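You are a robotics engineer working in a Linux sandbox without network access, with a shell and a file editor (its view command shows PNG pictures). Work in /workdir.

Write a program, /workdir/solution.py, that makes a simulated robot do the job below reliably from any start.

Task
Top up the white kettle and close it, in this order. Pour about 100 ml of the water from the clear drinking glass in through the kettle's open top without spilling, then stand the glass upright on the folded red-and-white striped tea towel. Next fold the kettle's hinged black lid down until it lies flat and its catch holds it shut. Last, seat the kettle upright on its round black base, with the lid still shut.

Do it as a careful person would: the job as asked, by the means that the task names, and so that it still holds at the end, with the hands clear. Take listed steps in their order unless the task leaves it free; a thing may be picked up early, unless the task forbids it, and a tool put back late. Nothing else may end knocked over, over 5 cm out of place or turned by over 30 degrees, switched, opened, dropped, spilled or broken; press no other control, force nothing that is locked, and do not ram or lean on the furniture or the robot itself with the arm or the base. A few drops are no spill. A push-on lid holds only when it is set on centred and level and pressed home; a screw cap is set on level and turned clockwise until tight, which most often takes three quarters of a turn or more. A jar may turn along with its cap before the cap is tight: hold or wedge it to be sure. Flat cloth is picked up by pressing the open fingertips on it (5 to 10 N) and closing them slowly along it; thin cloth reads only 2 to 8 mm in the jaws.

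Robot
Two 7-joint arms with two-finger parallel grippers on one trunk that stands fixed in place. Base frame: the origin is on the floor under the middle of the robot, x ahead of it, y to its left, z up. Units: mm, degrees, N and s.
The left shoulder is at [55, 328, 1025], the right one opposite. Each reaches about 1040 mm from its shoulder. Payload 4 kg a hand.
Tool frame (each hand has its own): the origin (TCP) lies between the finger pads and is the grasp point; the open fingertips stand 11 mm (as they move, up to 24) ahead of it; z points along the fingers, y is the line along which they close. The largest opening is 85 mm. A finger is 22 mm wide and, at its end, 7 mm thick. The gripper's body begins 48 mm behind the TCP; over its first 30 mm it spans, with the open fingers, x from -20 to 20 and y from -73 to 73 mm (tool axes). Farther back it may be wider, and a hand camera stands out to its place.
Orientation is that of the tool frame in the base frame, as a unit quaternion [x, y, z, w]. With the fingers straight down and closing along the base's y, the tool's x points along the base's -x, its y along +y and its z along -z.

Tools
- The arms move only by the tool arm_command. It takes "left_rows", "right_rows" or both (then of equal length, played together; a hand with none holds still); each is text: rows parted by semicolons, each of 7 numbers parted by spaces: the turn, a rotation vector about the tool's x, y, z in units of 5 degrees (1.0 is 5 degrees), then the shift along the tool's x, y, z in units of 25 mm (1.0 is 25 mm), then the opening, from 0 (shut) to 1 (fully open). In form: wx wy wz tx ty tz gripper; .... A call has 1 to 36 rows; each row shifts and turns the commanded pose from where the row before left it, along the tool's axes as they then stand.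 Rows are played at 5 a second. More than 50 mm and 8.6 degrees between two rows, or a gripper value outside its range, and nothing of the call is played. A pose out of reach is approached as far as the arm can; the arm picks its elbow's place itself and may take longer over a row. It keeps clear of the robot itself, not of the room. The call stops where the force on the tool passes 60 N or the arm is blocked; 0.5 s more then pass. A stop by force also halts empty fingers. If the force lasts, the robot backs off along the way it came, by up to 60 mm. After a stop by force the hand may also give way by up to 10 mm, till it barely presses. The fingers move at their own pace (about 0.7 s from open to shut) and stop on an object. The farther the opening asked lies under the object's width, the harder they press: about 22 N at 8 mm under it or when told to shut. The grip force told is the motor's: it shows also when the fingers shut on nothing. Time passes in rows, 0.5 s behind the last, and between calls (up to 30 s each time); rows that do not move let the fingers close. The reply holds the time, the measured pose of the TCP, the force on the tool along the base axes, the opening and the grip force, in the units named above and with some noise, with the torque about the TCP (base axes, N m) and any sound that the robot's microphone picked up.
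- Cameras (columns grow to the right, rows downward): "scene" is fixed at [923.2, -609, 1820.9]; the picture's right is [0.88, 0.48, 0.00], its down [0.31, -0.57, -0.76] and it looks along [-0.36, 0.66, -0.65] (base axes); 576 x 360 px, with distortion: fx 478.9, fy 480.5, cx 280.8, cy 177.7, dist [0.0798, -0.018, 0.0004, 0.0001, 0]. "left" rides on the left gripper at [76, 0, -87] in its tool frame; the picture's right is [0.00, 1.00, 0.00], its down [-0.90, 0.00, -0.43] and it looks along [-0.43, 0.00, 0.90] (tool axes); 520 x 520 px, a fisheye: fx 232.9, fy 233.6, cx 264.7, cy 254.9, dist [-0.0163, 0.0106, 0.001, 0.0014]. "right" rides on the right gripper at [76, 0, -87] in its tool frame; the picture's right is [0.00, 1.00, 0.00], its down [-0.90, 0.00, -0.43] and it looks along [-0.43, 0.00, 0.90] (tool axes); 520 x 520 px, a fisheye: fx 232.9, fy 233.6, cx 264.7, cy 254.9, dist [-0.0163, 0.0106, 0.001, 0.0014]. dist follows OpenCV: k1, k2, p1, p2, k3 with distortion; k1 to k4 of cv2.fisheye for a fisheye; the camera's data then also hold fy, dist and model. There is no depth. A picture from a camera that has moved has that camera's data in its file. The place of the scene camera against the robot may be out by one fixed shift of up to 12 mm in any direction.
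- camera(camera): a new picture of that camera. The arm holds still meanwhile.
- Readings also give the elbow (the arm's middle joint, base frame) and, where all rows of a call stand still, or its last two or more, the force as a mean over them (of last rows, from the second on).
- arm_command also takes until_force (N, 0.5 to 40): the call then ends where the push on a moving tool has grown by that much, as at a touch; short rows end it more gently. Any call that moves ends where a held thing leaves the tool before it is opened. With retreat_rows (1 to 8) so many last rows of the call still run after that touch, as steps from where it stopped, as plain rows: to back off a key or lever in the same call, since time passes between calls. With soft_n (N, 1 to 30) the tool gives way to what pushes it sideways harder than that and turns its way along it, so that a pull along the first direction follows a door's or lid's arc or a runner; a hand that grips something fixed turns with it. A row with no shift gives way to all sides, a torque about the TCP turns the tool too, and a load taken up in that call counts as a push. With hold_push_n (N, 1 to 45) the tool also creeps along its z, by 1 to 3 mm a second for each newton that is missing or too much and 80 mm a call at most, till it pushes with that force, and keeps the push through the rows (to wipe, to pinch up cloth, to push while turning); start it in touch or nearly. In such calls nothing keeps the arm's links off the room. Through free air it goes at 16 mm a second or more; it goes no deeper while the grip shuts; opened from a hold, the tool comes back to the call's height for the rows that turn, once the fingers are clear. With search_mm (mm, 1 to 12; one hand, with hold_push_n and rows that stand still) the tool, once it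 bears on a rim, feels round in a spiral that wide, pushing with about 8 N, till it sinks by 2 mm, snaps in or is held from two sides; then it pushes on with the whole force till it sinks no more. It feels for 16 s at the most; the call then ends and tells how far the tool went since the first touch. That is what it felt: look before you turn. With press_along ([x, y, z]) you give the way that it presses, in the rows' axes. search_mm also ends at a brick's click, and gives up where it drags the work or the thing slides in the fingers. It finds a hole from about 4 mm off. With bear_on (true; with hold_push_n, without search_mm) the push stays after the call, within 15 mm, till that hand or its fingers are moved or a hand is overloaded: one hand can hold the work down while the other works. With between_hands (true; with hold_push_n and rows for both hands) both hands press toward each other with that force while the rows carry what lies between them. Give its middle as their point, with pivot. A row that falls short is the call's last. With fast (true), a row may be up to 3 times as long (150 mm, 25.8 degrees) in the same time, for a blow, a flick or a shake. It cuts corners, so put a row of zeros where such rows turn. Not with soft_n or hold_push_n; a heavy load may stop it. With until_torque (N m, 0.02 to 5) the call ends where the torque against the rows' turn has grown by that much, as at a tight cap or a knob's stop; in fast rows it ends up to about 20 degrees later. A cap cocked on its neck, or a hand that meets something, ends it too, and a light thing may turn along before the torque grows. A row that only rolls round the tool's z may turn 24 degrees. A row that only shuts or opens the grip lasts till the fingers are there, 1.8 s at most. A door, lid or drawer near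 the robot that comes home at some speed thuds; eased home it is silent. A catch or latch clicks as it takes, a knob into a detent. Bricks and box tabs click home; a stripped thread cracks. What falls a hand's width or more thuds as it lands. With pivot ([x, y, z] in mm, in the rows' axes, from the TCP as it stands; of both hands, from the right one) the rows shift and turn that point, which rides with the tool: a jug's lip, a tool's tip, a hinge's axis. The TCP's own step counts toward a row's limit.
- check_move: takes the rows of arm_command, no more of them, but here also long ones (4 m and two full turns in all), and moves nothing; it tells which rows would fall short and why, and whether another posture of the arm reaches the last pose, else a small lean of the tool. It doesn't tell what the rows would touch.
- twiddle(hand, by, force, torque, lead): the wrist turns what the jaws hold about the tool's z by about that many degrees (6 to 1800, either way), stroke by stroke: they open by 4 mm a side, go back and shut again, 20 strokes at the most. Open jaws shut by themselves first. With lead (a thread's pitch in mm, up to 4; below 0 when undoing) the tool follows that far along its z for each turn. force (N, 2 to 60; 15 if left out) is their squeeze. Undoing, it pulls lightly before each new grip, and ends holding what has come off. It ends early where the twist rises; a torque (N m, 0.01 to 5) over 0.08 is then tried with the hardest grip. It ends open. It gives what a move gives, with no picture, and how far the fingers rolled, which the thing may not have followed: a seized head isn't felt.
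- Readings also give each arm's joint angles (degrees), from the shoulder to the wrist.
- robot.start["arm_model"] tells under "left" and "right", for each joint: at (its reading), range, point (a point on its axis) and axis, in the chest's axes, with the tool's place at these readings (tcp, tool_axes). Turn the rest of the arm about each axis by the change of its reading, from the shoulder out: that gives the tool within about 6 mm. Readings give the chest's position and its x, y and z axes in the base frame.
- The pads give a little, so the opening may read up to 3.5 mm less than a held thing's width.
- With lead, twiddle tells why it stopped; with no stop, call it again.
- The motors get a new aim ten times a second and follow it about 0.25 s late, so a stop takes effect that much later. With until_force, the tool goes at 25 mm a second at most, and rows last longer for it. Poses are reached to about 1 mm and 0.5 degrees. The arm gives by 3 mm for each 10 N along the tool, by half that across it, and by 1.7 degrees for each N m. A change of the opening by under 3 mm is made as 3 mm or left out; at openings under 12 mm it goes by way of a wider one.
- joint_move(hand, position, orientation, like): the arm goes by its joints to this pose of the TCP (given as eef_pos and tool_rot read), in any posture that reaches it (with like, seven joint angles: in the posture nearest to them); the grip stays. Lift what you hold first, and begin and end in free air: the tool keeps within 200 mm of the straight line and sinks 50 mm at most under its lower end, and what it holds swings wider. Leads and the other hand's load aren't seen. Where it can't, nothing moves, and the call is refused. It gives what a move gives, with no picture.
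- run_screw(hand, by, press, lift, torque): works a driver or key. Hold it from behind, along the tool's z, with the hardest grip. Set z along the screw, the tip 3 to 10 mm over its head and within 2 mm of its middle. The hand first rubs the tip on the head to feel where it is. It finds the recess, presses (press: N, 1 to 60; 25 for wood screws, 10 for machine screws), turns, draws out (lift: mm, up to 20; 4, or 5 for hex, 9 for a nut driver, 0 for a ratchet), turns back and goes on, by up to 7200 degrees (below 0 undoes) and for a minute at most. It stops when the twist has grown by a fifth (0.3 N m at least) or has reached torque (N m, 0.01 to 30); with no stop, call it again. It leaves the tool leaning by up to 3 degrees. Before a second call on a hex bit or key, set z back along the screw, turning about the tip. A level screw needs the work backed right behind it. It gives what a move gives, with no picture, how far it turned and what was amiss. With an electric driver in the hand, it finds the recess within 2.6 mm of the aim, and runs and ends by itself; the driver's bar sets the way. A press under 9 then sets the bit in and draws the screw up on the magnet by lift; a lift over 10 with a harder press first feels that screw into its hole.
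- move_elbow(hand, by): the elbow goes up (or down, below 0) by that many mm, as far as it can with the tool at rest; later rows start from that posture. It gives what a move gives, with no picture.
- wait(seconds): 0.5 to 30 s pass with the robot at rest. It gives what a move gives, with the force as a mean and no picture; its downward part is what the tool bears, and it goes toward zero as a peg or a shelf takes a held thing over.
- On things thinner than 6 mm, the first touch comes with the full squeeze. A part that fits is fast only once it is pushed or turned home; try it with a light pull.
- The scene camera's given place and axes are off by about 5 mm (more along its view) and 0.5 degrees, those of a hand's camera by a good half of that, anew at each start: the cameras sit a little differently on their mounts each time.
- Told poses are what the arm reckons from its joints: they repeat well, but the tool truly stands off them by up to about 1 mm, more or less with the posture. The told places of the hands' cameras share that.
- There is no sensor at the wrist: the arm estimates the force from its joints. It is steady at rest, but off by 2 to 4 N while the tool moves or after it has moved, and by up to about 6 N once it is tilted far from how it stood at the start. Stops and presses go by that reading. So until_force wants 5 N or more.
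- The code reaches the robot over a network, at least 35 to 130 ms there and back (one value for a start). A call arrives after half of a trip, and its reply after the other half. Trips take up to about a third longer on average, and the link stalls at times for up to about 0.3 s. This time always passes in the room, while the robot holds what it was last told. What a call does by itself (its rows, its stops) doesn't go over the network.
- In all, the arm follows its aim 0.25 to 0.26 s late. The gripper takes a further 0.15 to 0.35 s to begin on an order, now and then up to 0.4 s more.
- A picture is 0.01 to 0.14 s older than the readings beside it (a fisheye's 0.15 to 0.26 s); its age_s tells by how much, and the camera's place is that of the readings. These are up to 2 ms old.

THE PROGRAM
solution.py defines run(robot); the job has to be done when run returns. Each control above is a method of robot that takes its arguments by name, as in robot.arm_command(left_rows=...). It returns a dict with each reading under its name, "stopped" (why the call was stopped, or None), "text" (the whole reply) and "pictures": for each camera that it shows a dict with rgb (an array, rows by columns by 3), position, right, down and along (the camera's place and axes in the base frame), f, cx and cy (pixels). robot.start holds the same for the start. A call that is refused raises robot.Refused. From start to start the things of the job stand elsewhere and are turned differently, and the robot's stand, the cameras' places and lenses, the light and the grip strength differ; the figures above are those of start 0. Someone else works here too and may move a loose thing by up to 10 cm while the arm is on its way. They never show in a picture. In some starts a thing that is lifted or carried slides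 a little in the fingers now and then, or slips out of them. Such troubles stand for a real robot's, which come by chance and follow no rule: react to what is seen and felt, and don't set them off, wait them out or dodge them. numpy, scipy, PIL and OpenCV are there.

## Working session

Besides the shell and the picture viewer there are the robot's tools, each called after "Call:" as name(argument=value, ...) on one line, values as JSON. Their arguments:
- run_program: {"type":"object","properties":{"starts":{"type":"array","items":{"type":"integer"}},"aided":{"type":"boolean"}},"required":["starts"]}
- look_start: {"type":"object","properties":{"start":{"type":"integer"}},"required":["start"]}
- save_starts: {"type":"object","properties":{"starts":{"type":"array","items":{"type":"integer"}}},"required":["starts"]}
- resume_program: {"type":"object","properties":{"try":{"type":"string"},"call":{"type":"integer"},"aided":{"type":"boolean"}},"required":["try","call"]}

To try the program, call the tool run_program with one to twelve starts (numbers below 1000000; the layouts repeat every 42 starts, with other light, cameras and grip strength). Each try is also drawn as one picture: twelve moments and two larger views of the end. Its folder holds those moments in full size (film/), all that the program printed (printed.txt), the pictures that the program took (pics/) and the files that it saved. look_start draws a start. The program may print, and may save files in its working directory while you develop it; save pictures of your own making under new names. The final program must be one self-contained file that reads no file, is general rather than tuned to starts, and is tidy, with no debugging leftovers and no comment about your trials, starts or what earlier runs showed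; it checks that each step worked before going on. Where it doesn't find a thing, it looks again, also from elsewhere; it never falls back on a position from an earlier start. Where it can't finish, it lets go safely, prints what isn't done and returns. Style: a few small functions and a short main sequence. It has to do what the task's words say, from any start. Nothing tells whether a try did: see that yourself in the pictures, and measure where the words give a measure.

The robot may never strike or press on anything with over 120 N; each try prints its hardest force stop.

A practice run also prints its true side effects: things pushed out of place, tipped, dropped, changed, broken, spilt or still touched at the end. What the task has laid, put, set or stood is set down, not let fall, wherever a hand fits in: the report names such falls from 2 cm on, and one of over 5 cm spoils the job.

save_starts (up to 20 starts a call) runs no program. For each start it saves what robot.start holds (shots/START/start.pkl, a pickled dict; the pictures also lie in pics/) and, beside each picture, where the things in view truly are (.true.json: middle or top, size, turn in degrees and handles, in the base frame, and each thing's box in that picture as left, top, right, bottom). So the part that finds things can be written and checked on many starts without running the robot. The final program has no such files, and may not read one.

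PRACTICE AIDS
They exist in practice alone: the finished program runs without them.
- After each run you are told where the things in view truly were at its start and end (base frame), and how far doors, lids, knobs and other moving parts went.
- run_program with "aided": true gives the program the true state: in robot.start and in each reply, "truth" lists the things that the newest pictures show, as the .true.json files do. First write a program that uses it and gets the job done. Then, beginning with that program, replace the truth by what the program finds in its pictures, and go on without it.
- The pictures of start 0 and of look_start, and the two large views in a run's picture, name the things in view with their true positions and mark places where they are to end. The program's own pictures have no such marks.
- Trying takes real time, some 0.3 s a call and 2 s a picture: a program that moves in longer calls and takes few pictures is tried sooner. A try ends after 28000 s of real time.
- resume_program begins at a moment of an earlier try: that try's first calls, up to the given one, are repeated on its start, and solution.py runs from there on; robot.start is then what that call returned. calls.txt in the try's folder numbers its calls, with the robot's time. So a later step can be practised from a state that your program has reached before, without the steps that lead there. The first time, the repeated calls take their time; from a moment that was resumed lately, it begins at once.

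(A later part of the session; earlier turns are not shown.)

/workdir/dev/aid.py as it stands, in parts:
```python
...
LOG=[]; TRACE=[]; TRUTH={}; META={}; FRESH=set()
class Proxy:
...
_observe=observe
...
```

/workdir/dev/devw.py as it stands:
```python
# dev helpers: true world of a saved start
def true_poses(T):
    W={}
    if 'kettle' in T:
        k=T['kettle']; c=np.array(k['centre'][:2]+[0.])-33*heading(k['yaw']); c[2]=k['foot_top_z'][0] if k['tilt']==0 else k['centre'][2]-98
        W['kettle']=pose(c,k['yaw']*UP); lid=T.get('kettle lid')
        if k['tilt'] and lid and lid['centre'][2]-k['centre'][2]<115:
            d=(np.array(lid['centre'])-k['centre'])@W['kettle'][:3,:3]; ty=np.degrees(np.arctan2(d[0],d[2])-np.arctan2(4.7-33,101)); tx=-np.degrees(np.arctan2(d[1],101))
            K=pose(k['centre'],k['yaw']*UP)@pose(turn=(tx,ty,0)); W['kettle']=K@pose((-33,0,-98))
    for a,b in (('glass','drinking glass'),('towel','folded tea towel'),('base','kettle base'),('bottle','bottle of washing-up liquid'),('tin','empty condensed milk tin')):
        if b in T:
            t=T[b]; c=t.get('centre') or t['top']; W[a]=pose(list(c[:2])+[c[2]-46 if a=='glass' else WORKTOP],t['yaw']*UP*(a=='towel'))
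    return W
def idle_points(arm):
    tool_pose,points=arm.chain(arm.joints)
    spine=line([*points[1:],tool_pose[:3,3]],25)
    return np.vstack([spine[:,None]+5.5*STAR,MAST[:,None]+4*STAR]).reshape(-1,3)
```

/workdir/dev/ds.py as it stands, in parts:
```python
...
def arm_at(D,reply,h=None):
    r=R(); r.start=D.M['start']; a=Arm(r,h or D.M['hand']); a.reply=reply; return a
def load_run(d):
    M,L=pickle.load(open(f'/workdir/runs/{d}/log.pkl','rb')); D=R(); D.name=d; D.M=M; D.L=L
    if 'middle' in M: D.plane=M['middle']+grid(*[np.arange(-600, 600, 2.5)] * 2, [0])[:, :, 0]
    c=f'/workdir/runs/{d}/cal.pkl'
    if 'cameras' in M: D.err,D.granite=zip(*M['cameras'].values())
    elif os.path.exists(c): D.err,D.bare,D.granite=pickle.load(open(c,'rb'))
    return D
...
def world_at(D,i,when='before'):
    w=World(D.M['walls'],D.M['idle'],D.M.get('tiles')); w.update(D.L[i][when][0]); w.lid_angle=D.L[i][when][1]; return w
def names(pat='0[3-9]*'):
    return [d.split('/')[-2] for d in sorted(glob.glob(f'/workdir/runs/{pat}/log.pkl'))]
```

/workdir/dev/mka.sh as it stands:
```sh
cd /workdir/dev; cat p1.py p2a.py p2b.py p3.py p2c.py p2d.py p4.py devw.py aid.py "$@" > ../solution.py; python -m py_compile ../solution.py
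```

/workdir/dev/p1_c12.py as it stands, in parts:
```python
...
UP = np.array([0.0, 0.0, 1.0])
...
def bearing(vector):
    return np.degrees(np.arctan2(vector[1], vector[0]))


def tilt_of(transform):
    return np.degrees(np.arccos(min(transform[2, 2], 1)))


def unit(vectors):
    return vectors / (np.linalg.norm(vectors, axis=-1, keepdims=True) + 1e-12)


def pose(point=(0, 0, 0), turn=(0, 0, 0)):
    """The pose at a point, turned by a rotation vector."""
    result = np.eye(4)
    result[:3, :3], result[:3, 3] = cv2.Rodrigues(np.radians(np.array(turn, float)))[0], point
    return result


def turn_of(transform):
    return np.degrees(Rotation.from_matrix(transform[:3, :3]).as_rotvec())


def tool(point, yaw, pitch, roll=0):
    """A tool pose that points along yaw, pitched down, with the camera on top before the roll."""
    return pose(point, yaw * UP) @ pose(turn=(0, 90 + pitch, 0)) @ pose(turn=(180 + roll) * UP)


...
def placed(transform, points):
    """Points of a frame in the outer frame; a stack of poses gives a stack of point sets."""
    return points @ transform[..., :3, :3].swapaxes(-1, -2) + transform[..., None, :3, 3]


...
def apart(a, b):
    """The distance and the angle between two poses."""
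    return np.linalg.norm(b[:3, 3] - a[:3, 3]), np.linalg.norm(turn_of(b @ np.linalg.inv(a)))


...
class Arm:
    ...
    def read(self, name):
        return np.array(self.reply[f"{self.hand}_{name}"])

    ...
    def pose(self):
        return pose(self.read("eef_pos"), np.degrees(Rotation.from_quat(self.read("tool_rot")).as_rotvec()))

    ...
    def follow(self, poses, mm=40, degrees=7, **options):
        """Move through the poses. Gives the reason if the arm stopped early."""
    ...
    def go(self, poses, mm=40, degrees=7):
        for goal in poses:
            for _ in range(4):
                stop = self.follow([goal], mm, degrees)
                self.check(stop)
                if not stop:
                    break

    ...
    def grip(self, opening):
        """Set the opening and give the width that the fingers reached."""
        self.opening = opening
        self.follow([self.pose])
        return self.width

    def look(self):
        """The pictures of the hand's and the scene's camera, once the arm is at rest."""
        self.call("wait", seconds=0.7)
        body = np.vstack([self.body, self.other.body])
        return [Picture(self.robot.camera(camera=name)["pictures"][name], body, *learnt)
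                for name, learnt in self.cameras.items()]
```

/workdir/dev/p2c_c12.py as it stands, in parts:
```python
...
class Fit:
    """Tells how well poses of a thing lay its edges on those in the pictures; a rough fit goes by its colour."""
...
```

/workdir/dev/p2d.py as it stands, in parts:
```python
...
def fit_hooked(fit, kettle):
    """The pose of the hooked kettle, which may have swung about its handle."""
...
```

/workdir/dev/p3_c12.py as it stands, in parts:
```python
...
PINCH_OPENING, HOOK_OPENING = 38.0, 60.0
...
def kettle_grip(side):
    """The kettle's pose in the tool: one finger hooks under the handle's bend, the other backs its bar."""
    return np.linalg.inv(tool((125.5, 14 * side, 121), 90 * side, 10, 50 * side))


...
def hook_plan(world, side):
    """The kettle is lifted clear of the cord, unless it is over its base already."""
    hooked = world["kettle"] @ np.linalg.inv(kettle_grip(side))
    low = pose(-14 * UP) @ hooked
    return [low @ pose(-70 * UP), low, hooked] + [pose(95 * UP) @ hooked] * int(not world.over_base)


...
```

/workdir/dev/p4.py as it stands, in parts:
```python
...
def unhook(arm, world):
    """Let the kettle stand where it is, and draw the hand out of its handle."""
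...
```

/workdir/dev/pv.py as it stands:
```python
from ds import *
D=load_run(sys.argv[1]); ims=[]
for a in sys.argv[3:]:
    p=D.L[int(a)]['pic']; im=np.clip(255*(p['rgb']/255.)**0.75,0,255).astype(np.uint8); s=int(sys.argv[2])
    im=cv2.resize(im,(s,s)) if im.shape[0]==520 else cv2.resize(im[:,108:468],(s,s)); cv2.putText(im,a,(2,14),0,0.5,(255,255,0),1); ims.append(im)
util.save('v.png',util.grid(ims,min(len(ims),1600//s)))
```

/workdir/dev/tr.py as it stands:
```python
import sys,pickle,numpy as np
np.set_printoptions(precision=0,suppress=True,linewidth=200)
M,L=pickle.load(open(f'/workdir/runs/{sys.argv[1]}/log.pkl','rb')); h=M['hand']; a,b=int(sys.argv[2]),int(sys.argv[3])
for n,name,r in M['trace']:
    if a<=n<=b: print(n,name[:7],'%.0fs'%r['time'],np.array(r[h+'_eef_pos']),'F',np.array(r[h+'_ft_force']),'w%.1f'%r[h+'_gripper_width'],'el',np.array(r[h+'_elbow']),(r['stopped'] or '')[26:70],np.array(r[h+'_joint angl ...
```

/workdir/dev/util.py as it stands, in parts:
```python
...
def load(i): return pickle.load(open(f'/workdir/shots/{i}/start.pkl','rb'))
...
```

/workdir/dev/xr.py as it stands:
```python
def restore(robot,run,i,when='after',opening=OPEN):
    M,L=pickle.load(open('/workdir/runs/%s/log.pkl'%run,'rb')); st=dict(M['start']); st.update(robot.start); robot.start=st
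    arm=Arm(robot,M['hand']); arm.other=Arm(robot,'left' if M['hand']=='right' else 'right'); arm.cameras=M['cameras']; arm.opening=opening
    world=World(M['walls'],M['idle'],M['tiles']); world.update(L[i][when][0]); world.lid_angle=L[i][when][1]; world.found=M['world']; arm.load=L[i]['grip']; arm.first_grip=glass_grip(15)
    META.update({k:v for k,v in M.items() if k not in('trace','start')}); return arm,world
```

```bash
cd /workdir/dev; python tr.py 062_start8412 168 222; python - <<'E'
from ds import *
D=load_run('062_start8412')
for i in list(range(46,78,2)):
    w=world_at(D,i,'after'); print(i,D.L[i]['n'],D.L[i]['name'],'k',w['kettle'][:3,3],w['kettle'][:2,2]*57,'%.0f'%bearing(w['kettle'][:3,0]),'b',w['base'][:2,3],'grip',None if not D.L[i]['grip'] else D.L[i]['grip'][1][:3,3])
E
python pv.py 062_start8412 400 50 52 54 56 51 53 55 57 58 60 68 72
```

```text
168 joint_m 238s [ 835.  409. 1133.] F [  1.  -2. -14.] w62.8 el [ 315.  144. 1303.]  
169 wait 240s [ 834.  409. 1134.] F [  1.  -1. -12.] w62.8 el [ 315.  144. 1303.]  
172 arm_com 242s [ 837.  406. 1130.] F [  1.  -0. -14.] w62.8 el [ 317.  144. 1301.]  
173 arm_com 246s [ 838.  406. 1060.] F [ -1.  -2. -10.] w61.2 el [ 336.  105. 1249.]  
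174 wait 248s [ 838.  406. 1059.] F [  0.   0. -13.] w61.2 el [ 336.  105. 1249.]  
177 arm_com 253s [ 842.  401. 1050.] F [ 1. -2. -4.] w59.2 el [ 341.  108. 1246.] nd): the held thing left the tool; the comma 
178 wait 255s [ 842.  401. 1051.] F [ 1. -1. -1.] w61.2 el [ 341.  107. 1245.]  
181 arm_com 259s [ 842.  400. 1073.] F [ -2.  -1. -13.] w63.2 el [ 335.  122. 1266.]  
182 wait 261s [ 842.  403. 1076.] F [-2.  1. -3.] w59.6 el [ 335.  123. 1267.]  
185 arm_com 266s [ 849.  405. 1051.] F [-5.  1.  7.] w60.8 el [ 344.  143. 1273.]  
186 wait 267s [ 849.  405. 1051.] F [-4.  1.  7.] w60.8 el [ 344.  143. 1273.]  
189 arm_com 276s [ 851.  374. 1040.] F [-4.  2.  5.] w60.4 el [ 344.  133. 1265.]  
190 wait 277s [ 851.  374. 1040.] F [-4.  3.  6.] w60.4 el [ 344.  133. 1265.]  
193 arm_com 281s [ 851.  370. 1063.] F [-1.  1. -1.] w60.4 el [ 338.  146. 1281.]  
194 wait 282s [ 851.  370. 1063.] F [-1.  1. -1.] w60.4 el [ 338.  146. 1281.]  
197 arm_com 287s [ 857.  350. 1068.] F [-5.  4.  2.] w60.8 el [ 340.  156. 1286.]  
198 wait 288s [ 857.  350. 1068.] F [-5.  4.  2.] w60.8 el [ 340.  156. 1286.]  
201 arm_com 295s [ 866.  335. 1060.] F [-6.  2.  7.] w62.0 el [ 350.  169. 1284.]  
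202 wait 296s [ 866.  334. 1060.] F [-6.  3.  8.] w62.0 el [ 350.  169. 1284.]  
205 arm_com 300s [ 868.  330. 1083.] F [-1. -1.  0.] w62.0 el [ 346.  179. 1294.]  
206 wait 301s [ 867.  330. 1083.] F [-1. -1.  1.] w62.0 el [ 346.  178. 1293.]  
209 arm_com 307s [ 868.  335. 1059.] F [-6.  2.  8.] w61.6 el [ 355.  185. 1287.]  
210 wait 308s [ 868.  335. 1059.] F [-6.  2.  8.] w61.6 el [ 355.  185. 1287.]  
213 arm_com 312s [ 868.  336. 1056.] F [-6.  2.  9.] w61.6 el [ 356.  184. 1286.]  
214 wait 313s [ 868.  336. 1055.] F [-6.  2.  9.] w61.6 el [ 356.  184. 1286.]  
217 arm_com 317s [ 842.  341. 1029.] F [-1. -2.  2.] w85.2 el [ 427.  139. 1102.]  
218 arm_com 318s [ 839.  346. 1040.] F [-0. -1.  1.] w85.2 el [ 428.  143. 1106.]  
219 arm_com 321s [ 815.  281. 1045.] F [-1. -1. -0.] w85.2 el [ 416.  116. 1094.]  
220 wait 322s [ 815.  281. 1045.] F [-1. -2.  0.] w85.2 el [ 416.  116. 1094.]  
46 161 None k [ 831.1   17.5 1015.5] [-1.3  2.2] 89 b [910.2 304.9] grip [-175.4   -3.8   14.4]
48 170 base k [ 910.8  307.5 1014. ] [-0.2 -0.6] 127 b [912.7 303.9] grip [-173.8   -3.5   17.2]
50 175 base k [915.  303.1 940.7] [-1.   0.5] 127 b [917.2 298.9] grip [-173.8   -2.8   19.4]
52 179 base k [921.1 300.  931. ] [-3.2 -1.5] 122 b [921.7 295.9] grip [-174.4   -0.9   20.7]
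54 183 base k [914.8 305.3 960.4] [-0.7 -7.6] 117 b [922.7 294.9] grip [-167.    -3.7   17.5]
56 187 base k [916.7 328.8 925.5] [ 0.7 -1.2] 134 b [924.7 294.9] grip [-151.6  -36.8   40.9]
58 191 base k [928.1 315.9 927. ] [ 0.6 -2. ] 140 b [936.7 286.9] grip [-134.7  -30.4   54.7]
60 195 base k [928.8 317.3 932.1] [ 0.2 -3.6] 159 b [936.7 286.9] grip [-140.5  -44.2   64. ]
62 199 base k [936.7 307.9 931.8] [-1.3 -5.5] 163 b [943.2 283.4] grip [-132.6  -55.3   78.2]
64 203 base k [952.4 294.2 930.2] [-1.8 -3.7] 169 b [955.7 278.9] grip [-123.5  -50.6   90.2]
66 207 base k [953.5 280.8 947.5] [-1.1 -3.4] 155 b [956.7 278.9] grip [-133.1  -52.5   87.9]
68 211 base k [955.8 297.1 930.4] [-1.7 -4.2] 159 b [956.7 278.9] grip [-118.2  -49.4   96.2]
70 215 None k [955.2 297.6 931.1] [-1.5 -4.8] 159 b [956.7 278.9] grip [-116.1  -46.7   93.9]
72 221 kettle k [953.7 297.9 930.1] [-1.7 -3.9] 130 b [956.7 278.9] grip None
74 231 kettle k [953.2 297.4 927.8] [-1.6 -3.5] 129 b [956.7 278.9] grip None
76 234 base k [953.2 297.4 927.8] [-1.6 -3.5] 129 b [956.2 278.4] grip None
```

View /workdir/dev/v.png

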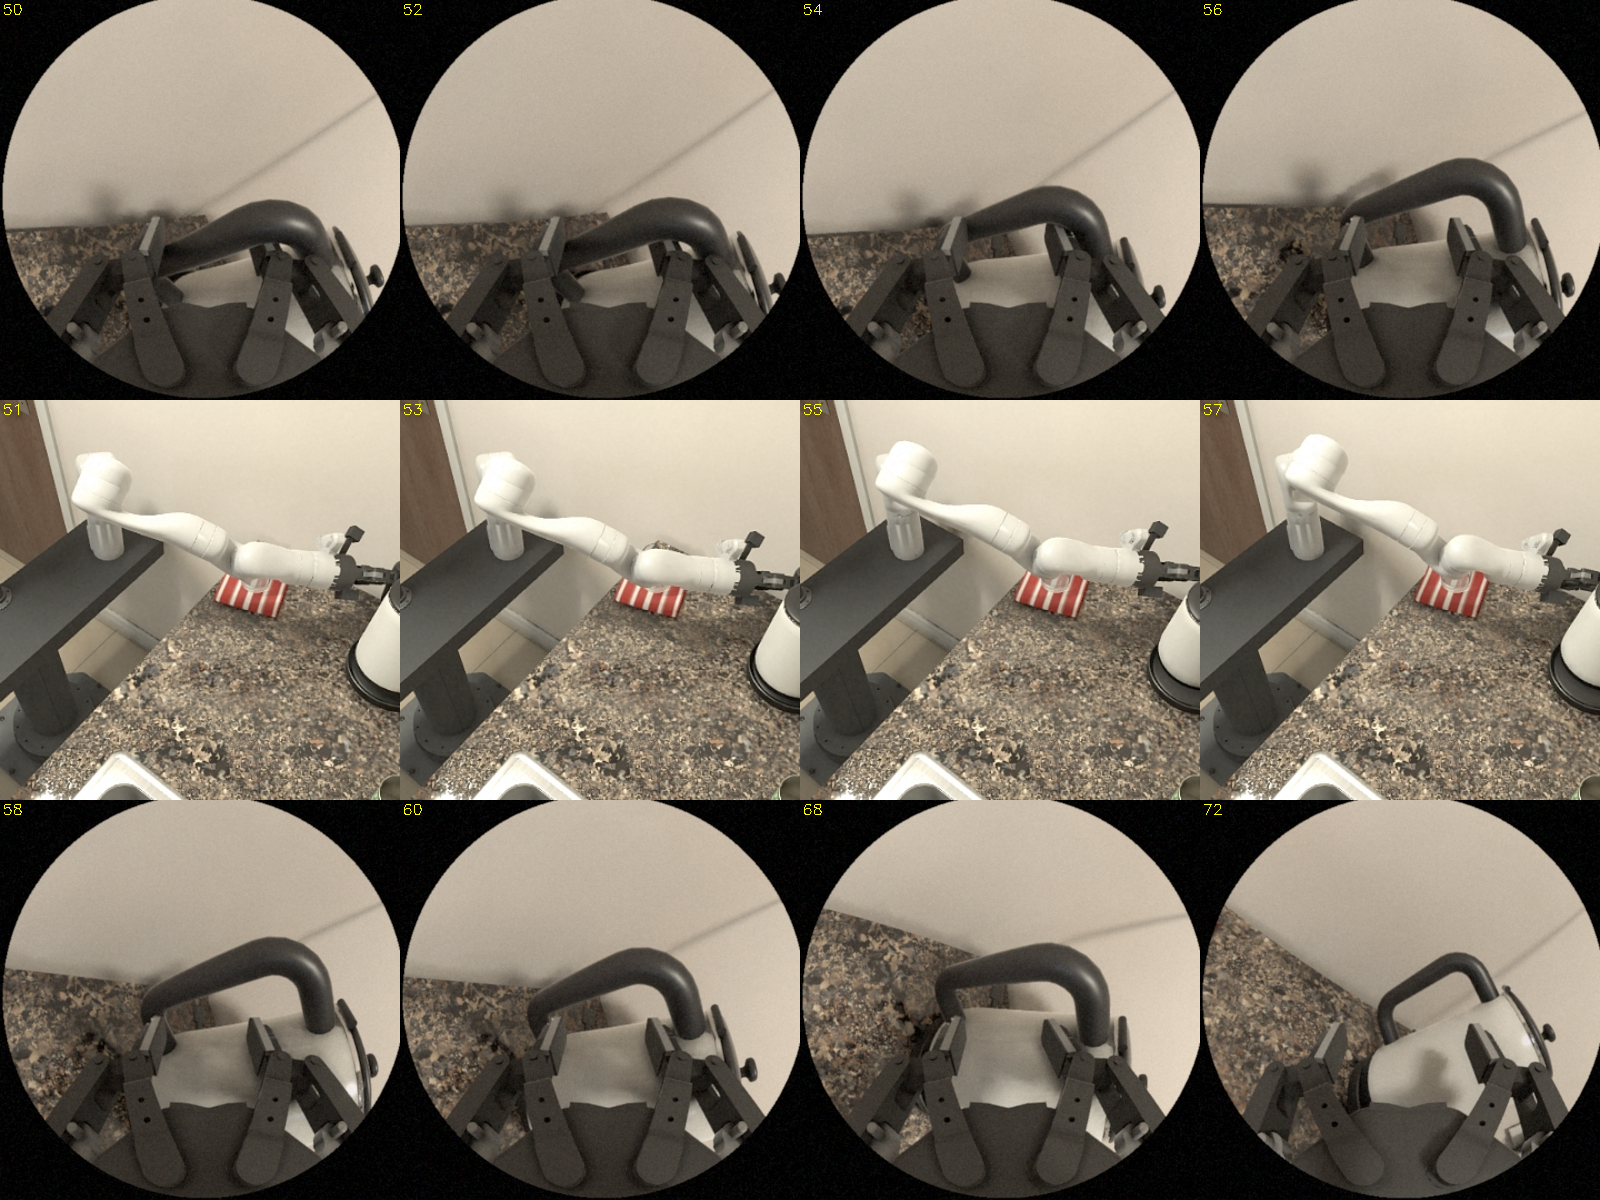

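```bash
cd /workdir/dev
cat xr.py x12.py; cat > i5.py <<'E'
from ds import *
rows=[]
for d in names('0[4-9]*'):
    D=load_run(d)
    if 'hand' not in D.M: continue
    out=''
    for l in D.L:
        if l['cam']!='scene' and l.get('grip') and l['grip'][0]=='kettle':
            G=l['grip'][1]; a=arm_at(D,l['last']); up,lo=placed(G,np.array([(113,0,165.),(130,0,92)]))
            side=min((1,-1),key=lambda s:apart(kettle_grip(s),G)[1]); psi=turn_of(np.linalg.inv(kettle_grip(side))@G)[2]*side
            wh=[x for x in l['where'] if x in('hook_kettle','lower_kettle','unhook')][-1:]
            if wh!=['unhook']: out+=' %s(%.0f %.0f y%.0f p%.0f)'%(wh[0][0] if wh else '?',up[2],lo[2],psi,np.degrees(np.arcsin(-a.pose[2,2])))
    if out: print(d[:3],d[9:],out[:150])
for s in(1,-1): print(placed(kettle_grip(s),np.array([(113,0,165.),(130,0,92)])))
E
python i5.py | tail -48
```

```text
def restore(robot,run,i,when='after',opening=OPEN):
    M,L=pickle.load(open('/workdir/runs/%s/log.pkl'%run,'rb')); st=dict(M['start']); st.update(robot.start); robot.start=st
    arm=Arm(robot,M['hand']); arm.other=Arm(robot,'left' if M['hand']=='right' else 'right'); arm.cameras=M['cameras']; arm.opening=opening
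    world=World(M['walls'],M['idle'],M['tiles']); world.update(L[i][when][0]); world.lid_angle=L[i][when][1]; world.found=M['world']; arm.load=L[i]['grip']; arm.first_grip=glass_grip(15)
    META.update({k:v for k,v in M.items() if k not in('trace','start')}); return arm,world

RES={8436:('054_start8436',48),6300:('053_start6300',None),6336:('053_start6336',None)}
def run(robot):
    robot=Proxy(robot); t=robot.start['time']
    for d in RUNS:
        M,L=pickle.load(open('/workdir/runs/%s/log.pkl'%d,'rb'))
        c=[k for k,l in enumerate(L) if l['cam']!='scene' and abs(l['last']['time']-t)<3 and l.get('load') and np.linalg.norm(np.array(l['last'][M['hand']+'_eef_pos'])-robot.start[M['hand']+'_eef_pos'])<4]
        if c: break
    i=c[0]; robot.start={**L[i]['last'],**robot.start}
    arm,world=restore(robot,d,i,opening=60); arm.tare=arm.weight-15; arm.taken_from=[l for l in L[:i] if 'after' in l and not l['load']][-1]['after'][0]['kettle']; world.done_with=('glass','towel')
    first=[1]
    def step(arm,world):
        if first and first.pop():
            lower_kettle(arm,world); unhook(arm,world)
        seat_kettle(arm,world)
    try: print(attempt(step,arm,world))
    except Exception as e: traceback.print_exc(file=sys.stdout)
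    if 'kettle base' in TRUTH:
        W=true_poses(TRUTH); print(' END',(W['kettle']-W['base'])[:3,3],'tilt',W['kettle'][:2,2]*57,'base moved',(W['base']-world.found['base'])[:2,3])
    META['trace']=TRACE; META['start']={k:v for k,v in robot.start.items()}; pickle.dump((META,LOG),open('log.pkl','wb'))
RUNS=['054_start8436','053_start6300','053_start6336','053_start6308','054_start6310','044_start4236','042_start4208','044_start4235']
048 5419  ?(-8 1 y-34 p13)
049 5419  ?(-8 1 y-34 p13)
050 5419  ?(-8 1 y-34 p13)
051 5419  ?(-8 1 y-34 p13)
052 5419  ?(-8 1 y-34 p13) h(-8 5 y5 p10) l(-8 5 y5 p10) l(-9 5 y3 p10) l(-9 7 y2 p11)
053 6300  h(-16 0 y6 p10) l(-15 3 y3 p12) l(-16 2 y1 p13) l(-14 3 y3 p13) l(-15 4 y4 p13) l(-14 5 y4 p13) l(-13 6 y4 p14) l(-13 8 y6 p14)
053 6306  h(-14 2 y2 p10) l(-15 1 y-0 p12) l(-15 1 y-2 p13) l(-15 1 y-2 p13)
053 6308  h(-12 4 y3 p10) l(-8 12 y9 p12) l(-7 15 y9 p14) l(-7 15 y9 p16) l(-8 15 y9 p15)
053 6311  h(-10 6 y4 p10) l(-10 3 y-3 p12) l(-10 3 y-3 p11) l(-8 5 y-3 p11)
053 6317  h(-8 7 y2 p10) l(-11 1 y-4 p11) l(-10 1 y-3 p10) l(-10 1 y-2 p10)
053 6326  h(-12 4 y4 p10) l(-12 4 y2 p11) l(-13 4 y1 p12) l(-13 4 y1 p12)
053 6336  h(-13 2 y3 p10) l(-12 3 y2 p11) l(-12 4 y1 p12) l(-7 12 y2 p11) l(-7 13 y4 p11) l(-7 13 y3 p14)
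053 6338  h(-13 2 y1 p10) l(-13 2 y-1 p12) l(-13 2 y-1 p12) l(-13 2 y-1 p12)
053 6341  h(-12 4 y3 p10) l(-8 6 y-4 p12) l(-6 6 y-2 p11) l(-7 6 y-1 p10) l(-6 6 y1 p9)
054 6302  h(-17 -2 y1 p10) l(-16 -2 y-0 p11) l(-17 -3 y-1 p11) l(-17 -3 y-1 p11)
054 6310  h(-14 2 y2 p10) l(-14 2 y0 p12) l(-14 2 y-1 p12) l(-14 2 y-1 p13)
054 6322  h(-11 4 y3 p10) l(-14 2 y2 p12) l(-14 2 y1 p12) l(-14 2 y1 p13) l(-12 1 y-2 p12)
054 8401  h(-12 4 y3 p10) l(-12 4 y5 p12) l(-5 8 y-4 p13) l(-6 7 y-4 p12) l(-4 9 y-2 p10)
054 8403  h(-10 5 y2 p10) l(-13 3 y-0 p11) l(-7 6 y-4 p12) l(-7 7 y-3 p11)
054 8404  h(-12 4 y2 p10) l(-11 5 y-0 p12) l(-12 4 y-1 p13) l(-13 4 y-1 p13)
054 8405  h(-12 3 y2 p10) l(-13 3 y1 p12) l(-9 6 y-2 p13) l(-9 5 y-1 p12)
054 8407  h(-12 3 y2 p10) l(-14 1 y-1 p11) l(-14 1 y-1 p12) l(-14 1 y-1 p12)
054 8415  h(-14 0 y1 p10) l(-14 0 y-1 p11) l(-13 1 y-1 p12) l(-14 1 y-1 p11)
054 8417  h(-11 4 y3 p10) l(-15 1 y0 p11) l(-15 1 y-1 p13) l(-16 -0 y-1 p12)
054 8426  h(-15 -0 y1 p10) l(-16 -1 y-0 p11) l(-15 -1 y-1 p12) l(-15 -0 y-0 p12)
054 8436  h(-14 1 y2 p10) l(-14 1 y-1 p12) l(-15 1 y-4 p12) l(-14 6 y-5 p13) l(-14 6 y-4 p13) l(-14 5 y-4 p16) h(-15 -2 y4 p6) l(-15 -2 y4 p6) l(-15 -1 y2 p9) 
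055 8436  l(-15 1 y-1 p12) l(-15 1 y-3 p12) l(-16 3 y-6 p13) l(-13 5 y-2 p13) l(-13 5 y-1 p14) l(-14 5 y-4 p13)
056 6336  l(-12 3 y1 p12) l(-12 4 y1 p11) l(-6 13 y5 p11) l(-5 15 y9 p11) l(-7 15 y6 p13) l(-7 15 y8 p14) l(-7 15 y6 p15) h(-13 2 y4 p6) l(-13 1 y4 p6) l(-13 3
057 6300  l(-16 1 y0 p13) l(-16 1 y-0 p13) l(-15 2 y1 p14) l(-16 4 y2 p13)
058 6308  l(-9 13 y6 p14) l(-8 14 y5 p16) l(-9 12 y8 p16) l(-8 15 y8 p15)
059 4236  l(-14 0 y-1 p12) l(-15 0 y-3 p12) l(-18 -0 y-5 p12)
060 4236  l(-13 2 y-1 p12) l(-14 1 y-3 p12) l(-16 0 y-5 p12) l(-12 4 y1 p11) l(-13 4 y1 p12) l(-12 4 y1 p12)
061 6336  l(-12 3 y2 p11) l(-10 6 y3 p11) l(-10 7 y4 p11)
062 8400  h(-12 3 y2 p10) l(-13 3 y1 p11) l(-13 2 y1 p11) l(-13 2 y1 p11) l(-15 4 y4 p11) l(-12 6 y5 p11) l(-12 7 y4 p13) l(-9 12 y6 p13)
062 8406  h(-11 4 y3 p10) l(-11 3 y2 p11) l(-11 4 y2 p11) l(-11 4 y2 p11) l(-11 4 y2 p11)
062 8408  h(-12 3 y2 p10) l(-12 4 y1 p12) l(-12 4 y-0 p13) l(-13 3 y1 p13) l(-8 13 y6 p12)
062 8409  h(-13 2 y3 p10) h(-14 -1 y1 p9) l(-13 1 y-3 p11) l(-11 2 y-5 p11) l(-11 2 y-3 p10) h(-11 2 y-5 p12) l(-11 2 y-5 p12) l(-10 2 y-4 p11) l(-9 3 y-3 p10)
062 8411  h(-11 4 y3 p10) l(-11 4 y-1 p11) l(-11 3 y-1 p12) l(-11 3 y-1 p11)
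062 8412  h(-10 5 y4 p10) l(-11 5 y3 p12) l(-11 6 y3 p12) l(-8 13 y7 p12) l(-10 15 y13 p12) l(-18 2 y-4 p17) l(-16 3 y-9 p17) l(-45 -28 y-28 p18) l(-47 -26 y-3
062 8413  h(-13 2 y3 p10) l(-11 5 y3 p11) l(-13 3 y1 p12) l(-14 3 y-0 p12)
062 8416  h(-10 5 y2 p10) l(-11 3 y-0 p11) l(-12 3 y-1 p12) l(-11 4 y-0 p11)
062 8418  h(-10 4 y2 p10) l(-12 4 y1 p11) l(-12 4 y-0 p12) l(-12 4 y-0 p12)
062 8419  h(-12 3 y2 p10) l(-12 2 y1 p11) l(-12 2 y1 p11) l(-12 3 y1 p12)
062 8420  h(-10 4 y2 p10) l(-11 4 y1 p12) l(-12 4 y-0 p12) l(-12 4 y-0 p12)
[[ 16.7 -39.4 -21.4]
 [-16.5  26.6  -8.8]]
[[ 16.7  39.4 -21.4]
 [-16.5 -26.6  -8.8]]
```

```bash
cd /workdir/dev; cat > i6.py <<'E'
from ds import *
for d in names('0[4-9]*'):
    if int(d[9:])%42 not in(0,8,9,10,12,14,22,25,32,34,35,36,41): continue
    D=load_run(d)
    if 'hand' not in D.M: continue
    out=''; b0=D.M['world']['base'][:3,3]; S=[]
    for i,l in enumerate(D.L):
        if l['cam']!='scene' and 'after' in l and ('lower_kettle' in l['where'] or l['where'][-2:]==['seat_kettle','observe']):
            w=l['after'][0]; S.append(('F' if 'lower_kettle' not in l['where'] else 'l',w['base'][:3,3]-b0,(w['kettle']-w['base'])[:3,3],w['kettle'][:3,2]*57))
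    if not S: continue
    u=unit(S[min(3,len(S)-1)][1]); v=np.cross(UP,u)
    for k,b,o,t in S[:7]: out+=' %s z%.0f b%.0f o(%.0f %.0f) t(%.0f %.0f)|'%(k,o[2]-17,b@u,o@u,o@v,t@u,t@v)
    print(d[:3],int(d[9:])%42,out)
E
python i6.py; cat ../runs/062_start8411/printed.txt; python - <<'E'
from ds import *
for d in('062_start8411','062_start8420'):
    D=load_run(d)
    print(d,[(i,l['n'],l['where'][-4:-1]) for i,l in enumerate(D.L) if l['cam']!='scene' and 'hook_kettle' in l['where']])
E
```

```text
042 0  l z71 b0 o(-17 -13) t(3 -1)| l z17 b5 o(-8 -7) t(-0 -0)| l z13 b12 o(-8 -0) t(0 -0)| l z6 b20 o(-7 1) t(-1 -0)| l z12 b20 o(-9 4) t(0 -1)| l z14 b20 o(-1 4) t(0 -0)| l z7 b25 o(-1 5) t(-1 -0)|
042 8  l z82 b38 o(9 -5) t(0 0)| l z15 b38 o(13 -6) t(0 0)| l z13 b35 o(6 -2) t(-0 -0)| l z1 b33 o(2 -4) t(3 1)|
042 9  l z81 b0 o(4 14) t(-2 -0)| l z16 b5 o(-5 -2) t(1 1)| l z4 b10 o(-2 -2) t(-1 2)|
043 22  l z85 b0 o(-1 3) t(0 -1)| l z7 b8 o(-10 -0) t(1 0)| l z7 b11 o(-1 1) t(-2 0)| l z73 b15 o(-5 -3) t(3 1)| l z20 b15 o(3 0) t(-1 0)| l z7 b15 o(0 -4) t(-1 1)|
043 25  l z77 b0 o(-13 -4) t(-0 -2)| l z15 b2 o(-10 -13) t(0 0)| l z13 b10 o(-8 -6) t(-0 0)| l z4 b16 o(-4 -0) t(-1 -3)|
043 32  l z86 b1 o(6 -1) t(-1 -0)| l z15 b1 o(6 -2) t(-1 0)| l z8 b1 o(5 -2) t(-1 -0)|
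044 34  l z84 b2 o(-3 -1) t(0 0)| l z13 b1 o(-1 0) t(0 0)| l z-1 b4 o(-3 1) t(0 -0)|
044 35  l z84 b0 o(-8 -3) t(-0 -1)| l z15 b7 o(-14 -11) t(-0 -0)| l z14 b13 o(-6 2) t(-0 0)| l z6 b20 o(-0 6) t(-3 -2)|
044 36  l z85 b2 o(-5 4) t(1 -0)| l z14 b2 o(-4 6) t(0 -0)| l z7 b2 o(-6 4) t(2 -0)| l z13 b2 o(-3 2) t(1 -0)| l z7 b2 o(-3 -0) t(1 0)|
044 41  l z84 b-1 o(-9 -5) t(0 -1)| l z15 b9 o(-18 -5) t(-0 0)| l z12 b13 o(-5 -0) t(0 -0)| l z-1 b20 o(-7 2) t(-1 -3)| l z7 b21 o(-6 -7) t(-1 -2)| l z3 b21 o(-1 4) t(-0 -1)| l z2 b23 o(-2 6) t(-0 -1)|
053 0  l z84 b1 o(-21 -8) t(-1 -2)| l z15 b1 o(-24 -16) t(-0 -0)| l z14 b1 o(1 -2) t(-0 0)| l z8 b27 o(-26 -0) t(-0 -1)| l z11 b27 o(-31 2) t(2 -1)| l z11 b27 o(-1 1) t(1 -0)| l z8 b27 o(1 0) t(-1 -1)|
053 8  l z81 b36 o(32 -8) t(2 1)| l z14 b35 o(25 -10) t(1 1)| l z15 b33 o(1 -3) t(0 -0)| l z5 b30 o(-0 1) t(1 -1)|
053 36  l z85 b0 o(0 0) t(0 0)| l z14 b0 o(0 0) t(0 0)| l z1 b0 o(0 0) t(0 0)| l z3 b0 o(0 0) t(0 0)| l z2 b0 o(0 0) t(0 0)|
053 41  l z61 b-0 o(-23 -1) t(5 2)| l z15 b12 o(-12 -16) t(-1 1)| l z14 b14 o(-3 -5) t(-0 1)| l z7 b19 o(-1 -6) t(-1 -0)|
054 10  l z85 b3 o(4 3) t(-1 -0)| l z13 b8 o(-3 2) t(0 -0)| l z8 b9 o(-1 -1) t(1 -1)|
054 22  l z85 b0 o(-0 1) t(-0 -1)| l z10 b8 o(-12 4) t(1 -0)| l z17 b8 o(4 -0) t(-2 0)| l z3 b11 o(-4 -1) t(0 2)|
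054 36  l z85 b0 o(6 2) t(-0 -1)| l z15 b7 o(0 1) t(-1 -1)| l z5 b17 o(-1 10) t(-3 -3)| l z7 b16 o(-2 4) t(-3 -1)| l z8 b17 o(-5 3) t(1 -2)| l z31 b26 o(-13 13) t(2 -6)| l z19 b33 o(-3 -2) t(-0 -1)|
055 36  l z85 b-2 o(2 -1) t(-0 0)| l z15 b5 o(-3 2) t(-1 -1)| l z5 b14 o(-9 10) t(1 -4)| l z12 b21 o(-16 6) t(-1 -1)| l z13 b19 o(2 -4) t(0 -0)| l z6 b18 o(2 -3) t(0 -3)|
056 36  l z84 b0 o(1 0) t(-0 1)| l z14 b6 o(-6 1) t(0 -1)| l z1 b14 o(-6 5) t(-0 -3)| l z9 b17 o(-9 -5) t(-2 -1)| l z2 b17 o(6 7) t(-1 -3)| l z28 b20 o(-3 0) t(0 -2)| l z3 b21 o(1 1) t(-0 -2)|
057 0  l z84 b1 o(-11 -10) t(1 0)| l z10 b16 o(-26 -10) t(-1 -0)| l z8 b21 o(-4 1) t(0 0)| l z7 b22 o(1 2) t(-1 -2)|
058 8  l z69 b35 o(24 -16) t(0 3)| l z13 b34 o(26 -9) t(-0 1)| l z16 b33 o(9 4) t(-0 -1)| l z3 b26 o(2 1) t(2 -1)|
059 36  l z84 b-2 o(3 -1) t(0 0)| l z13 b7 o(-4 1) t(-1 0)| l z5 b16 o(-2 5) t(-2 -3)|
060 36  l z85 b-2 o(4 1) t(1 -0)| l z15 b7 o(-7 1) t(0 0)| l z5 b14 o(-4 3) t(-1 -3)| l z10 b16 o(-13 -5) t(-1 0)| l z13 b16 o(-1 -5) t(-0 -0)| l z8 b15 o(1 -0) t(1 -1)|
061 36  l z83 b0 o(1 1) t(0 -0)| l z10 b11 o(-12 3) t(-0 -0)| l z3 b11 o(-0 1) t(-0 -2)|
062 0  l z85 b-0 o(-8 -11) t(-0 -0)| l z14 b8 o(-16 -11) t(-0 -0)| l z13 b16 o(-9 -1) t(0 -0)| l z5 b26 o(-7 -1) t(-1 -2)| l z13 b24 o(-14 -3) t(2 -1)| l z13 b24 o(-0 2) t(1 -0)| l z5 b28 o(-1 2) t(-3 -3)|
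062 8  l z85 b35 o(26 -8) t(1 0)| l z13 b35 o(27 -9) t(0 0)| l z15 b32 o(6 1) t(-0 -0)| l z-0 b26 o(3 -1) t(3 0)|
062 9  l z81 b10 o(0 1) t(1 -1)| l z13 b20 o(-10 4) t(1 -1)| l z5 b23 o(-4 -3) t(-0 -1)| l z26 b29 o(5 19) t(4 -4)| l z20 b29 o(-3 -2) t(0 -0)| l z3 b28 o(-2 2) t(-0 1)|
062 12  l z87 b1 o(-4 1) t(0 -1)| l z14 b8 o(-4 2) t(-1 -0)| l z4 b13 o(-3 3) t(-1 -3)| l z33 b14 o(-13 2) t(5 -6)| l z-2 b16 o(-29 19) t(1 -0)| l z0 b30 o(-26 15) t(2 -1)| l z5 b30 o(-27 17) t(3 -2)|
l w2 unwindAbout 104 ml were poured.
 seats [20. 20.] arrange [ 0. 15.] [138 click] seats [20. 20.] lift 15 short 0 off [ 2.  -0.5 18.8] [-0.9  0.4] F1 final [ 0.  -2.6]All done.
 cpu34
062_start8411 [(48, 156, ['inspect', 'approach', 'observe']), (50, 166, ['hook_kettle', 'approach', 'observe']), (52, 175, ['carry_kettle', 'hook_kettle', 'observe'])]
062_start8420 [(42, 153, ['inspect', 'approach', 'observe']), (44, 164, ['hook_kettle', 'approach', 'observe']), (46, 173, ['carry_kettle', 'hook_kettle', 'observe'])]
```

```bash
cd /workdir/dev; cat > x13.py <<'E'

DEPTH,PITCH,ROLL,ZZ=14,10,50,121
def kettle_grip(side): return np.linalg.inv(tool((125.5, DEPTH * side, ZZ), 90 * side, PITCH, ROLL * side))
def run(robot):
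    global DEPTH,PITCH
    robot=Proxy(robot); d,i=SRC; M,L=pickle.load(open('/workdir/runs/%s/log.pkl'%d,'rb')); robot.start={**L[i]['last'],**robot.start}
    arm,world=restore(robot,d,i); world.done_with=('glass','towel','base')
    side=min((1,-1),key=lambda s:apart(hook_plan(world,s)[0],arm.pose)[1])
    def note(tag):
        pictures=arm.look(); world['kettle']=fit_hooked(Fit(pictures,world,'kettle'),arm.load_pose); G=np.linalg.inv(arm.pose)@world['kettle']; arm.load='kettle',G
        up,lo=placed(G,np.array([(113,0,165.),(130,0,92)])); psi=turn_of(np.linalg.inv(kettle_grip(side))@G)[2]*side
        print(' %s%d(%.0f %.0f y%.0f t%.0f w%.0f F%.0f)'%(tag,len(LOG)-2,up[2],lo[2],psi,tilt_of(world['kettle']),arm.width,arm.weight),end='')
        return arm.weight>8 and lo[2]<14
    try:
      for DEPTH,PITCH in CASES:
        print('\n',DEPTH,PITCH,end='')
        plan=hook_plan(world,side); arm.go(plan[:1],12); _observe(arm,world,'kettle'); plan=hook_plan(world,side); arm.go(plan[:2],12); print(' in',arm.read('ft_force'),end='')
        arm.tare=arm.tare+arm.weight; arm.go(plan[2:3],5); arm.grip(HOOK_OPENING); arm.load='kettle',kettle_grip(side)@pose((-5,9*side,4),(side,3,2*side))
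        arm.follow([pose(30*UP)@plan[2]],4); ok=note('h')
        for w in (68,74,80):
            if ok: arm.grip(w); arm.grip(HOOK_OPENING); ok=note('o')
        for k in range(2):
            if ok: p=arm.pose; arm.follow([pose(-28*UP)@p],3); arm.follow([p],3); ok=note('r')
        arm.follow([plan[2]],4); unhook(arm,world)
    except Exception as e: traceback.print_exc(file=sys.stdout)
    META['trace']=TRACE; META['start']={k:v for k,v in robot.start.items()}; pickle.dump((META,LOG),open('log.pkl','wb'))
SRC='062_start8411',50
CASES=[(14,10),(22,10),(30,10),(14,3),(22,3)]
E
sh mka.sh xr.py x13.py; sed -n 163,168p ../runs/062_start8411/calls.txt
```

```text
163 214.8 s joint_move
164 216.3 s joint_move
165 217.6 s wait
166 217.7 s camera
167 217.8 s camera
168 218.8 s arm_command
```

Call:
resume_program(try="062_start8411", call=165, aided=false)

```text
start 8411: the program ran to its end; ended at 396 s after 130 calls; force stops 0; side effects: cream glass is still touched; picture: runs/063_start8411/film.png
truly, at the start (base frame, mm): drinking glass middle [670.0, -66.0, 956.0], turned 63.0 degrees; kettle middle [840.0, 53.0, 1008.0], turned 97.0 degrees; folded tea towel middle [556.0, 152.0, 918.0], turned 6.0 degrees; kettle lid middle [837.0, 75.0, 1166.0], turned to 81.8 degrees (shut 0.0, open 82.0); kettle base top [880.0, 346.0, 927.0], turned 89.0 degrees
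truly, at the end (base frame, mm): drinking glass middle [555.0, 150.0, 973.0], turned 69.0 degrees; kettle middle [877.0, 70.0, 1008.0], turned 84.0 degrees; folded tea towel middle [556.0, 153.0, 918.0], turned 5.0 degrees; kettle lid middle [874.0, 43.0, 1109.0], turned to -0.0 degrees (shut 0.0, open 82.0); kettle base top [880.0, 346.0, 927.0], turned 89.0 degrees; kettle base cord middle [957.0, 176.0, 968.0]; kettle switch middle [976.0, 85.0, 932.0], turned to 0.0 degrees (shut 0.0, open 14.0); kettle base middle [880.0, 346.0, 921.0], turned 179.0 degrees; kettle base plug middle [1088.0, 140.0, 1080.0], turned -90.0 degrees; empty condensed milk tin middle [1030.0, 30.0, 951.0], turned -180.0 degrees; top kitchen unit drawer middle [725.0, 199.0, 787.0], slid to 0.0 (shut 0.0, open 475.0); washing-up liquid cap middle [1008.0, -69.0, 1091.0], turned -90.0 degrees; bottle of washing-up liquid middle [1008.0, -69.0, 1002.0], turned -90.0 degrees; second kitchen unit drawer middle [725.0, 199.0, 642.0], slid to 0.0 (shut 0.0, open 475.0)
truly, parts that move: kettle lid turns from 0 (shut) to 82 (open) degrees: 81.8 at the start, -0 to 81.9 on the way, -0 at the end; kettle switch turns from 0 (shut) to 14 (open) degrees: 0 at the start, 0 to 0 on the way, 0 at the end; top kitchen unit drawer slides from 0 (shut) to 475 (open) mm: 0 at the start, 0 to 0 on the way, 0 at the end; second kitchen unit drawer slides from 0 (shut) to 475 (open) mm: 0 at the start, 0 to 0 on the way, 0 at the end; tap spout turns from 0 (shut) to 60 (open) degrees: 0 at the start, 0 to 0 on the way, 0 at the end

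 14 10 in [-0.3 -0.8  1.7] h2(-10 5 y3 t3 w64 F15) o4(-10 5 y3 t1 w63 F10) o6(-9 5 y3 t1 w64 F10) o8(-8 6 y2 t0 w65 F10) r10(-8 6 y1 t1 w63 F9) r12(-8 5 y-1 t2 w62 F8)
 22 10 in [-1.  -0.9  0.9] h20(-10 6 y5 t3 w63 F16) o22(-10 8 y7 t2 w63 F9) o24(-9 10 y8 t3 w63 F8)
 30 10 in [-0.4 -1.5  1.6] h32(-9 8 y6 t3 w63 F16) o34(-9 9 y9 t2 w63 F10) o36(-9 10 y9 t3 w63 F10) o38(-8 12 y10 t3 w63 F10) r40(-7 13 y12 t4 w62 F11) r42(-4 14 y9 t3 w63 F16)
 14 3Traceback (most recent call last):
  File "solution.py", line 1721, in run
    plan=hook_plan(world,side); arm.go(plan[:1],12); _observe(arm,world,'kettle'); plan=hook_plan(world,side); arm.go(plan[:2],12); print(' in',arm.read('ft_force'),end='')
                                ~~~~~~^^^^^^^^^^^^^
  File "solution.py", line 290, in go
    self.check(stop)
    ~~~~~~~~~~^^^^^^
  File "solution.py", line 284, in check
    raise Unfinished(f"the arm stopped: {stop}")
<run_path>.Unfinished: the arm stopped: stopped in row 2 (left hand): the arm was blocked (hand on something outside); the commanded pose is now the measured one
```

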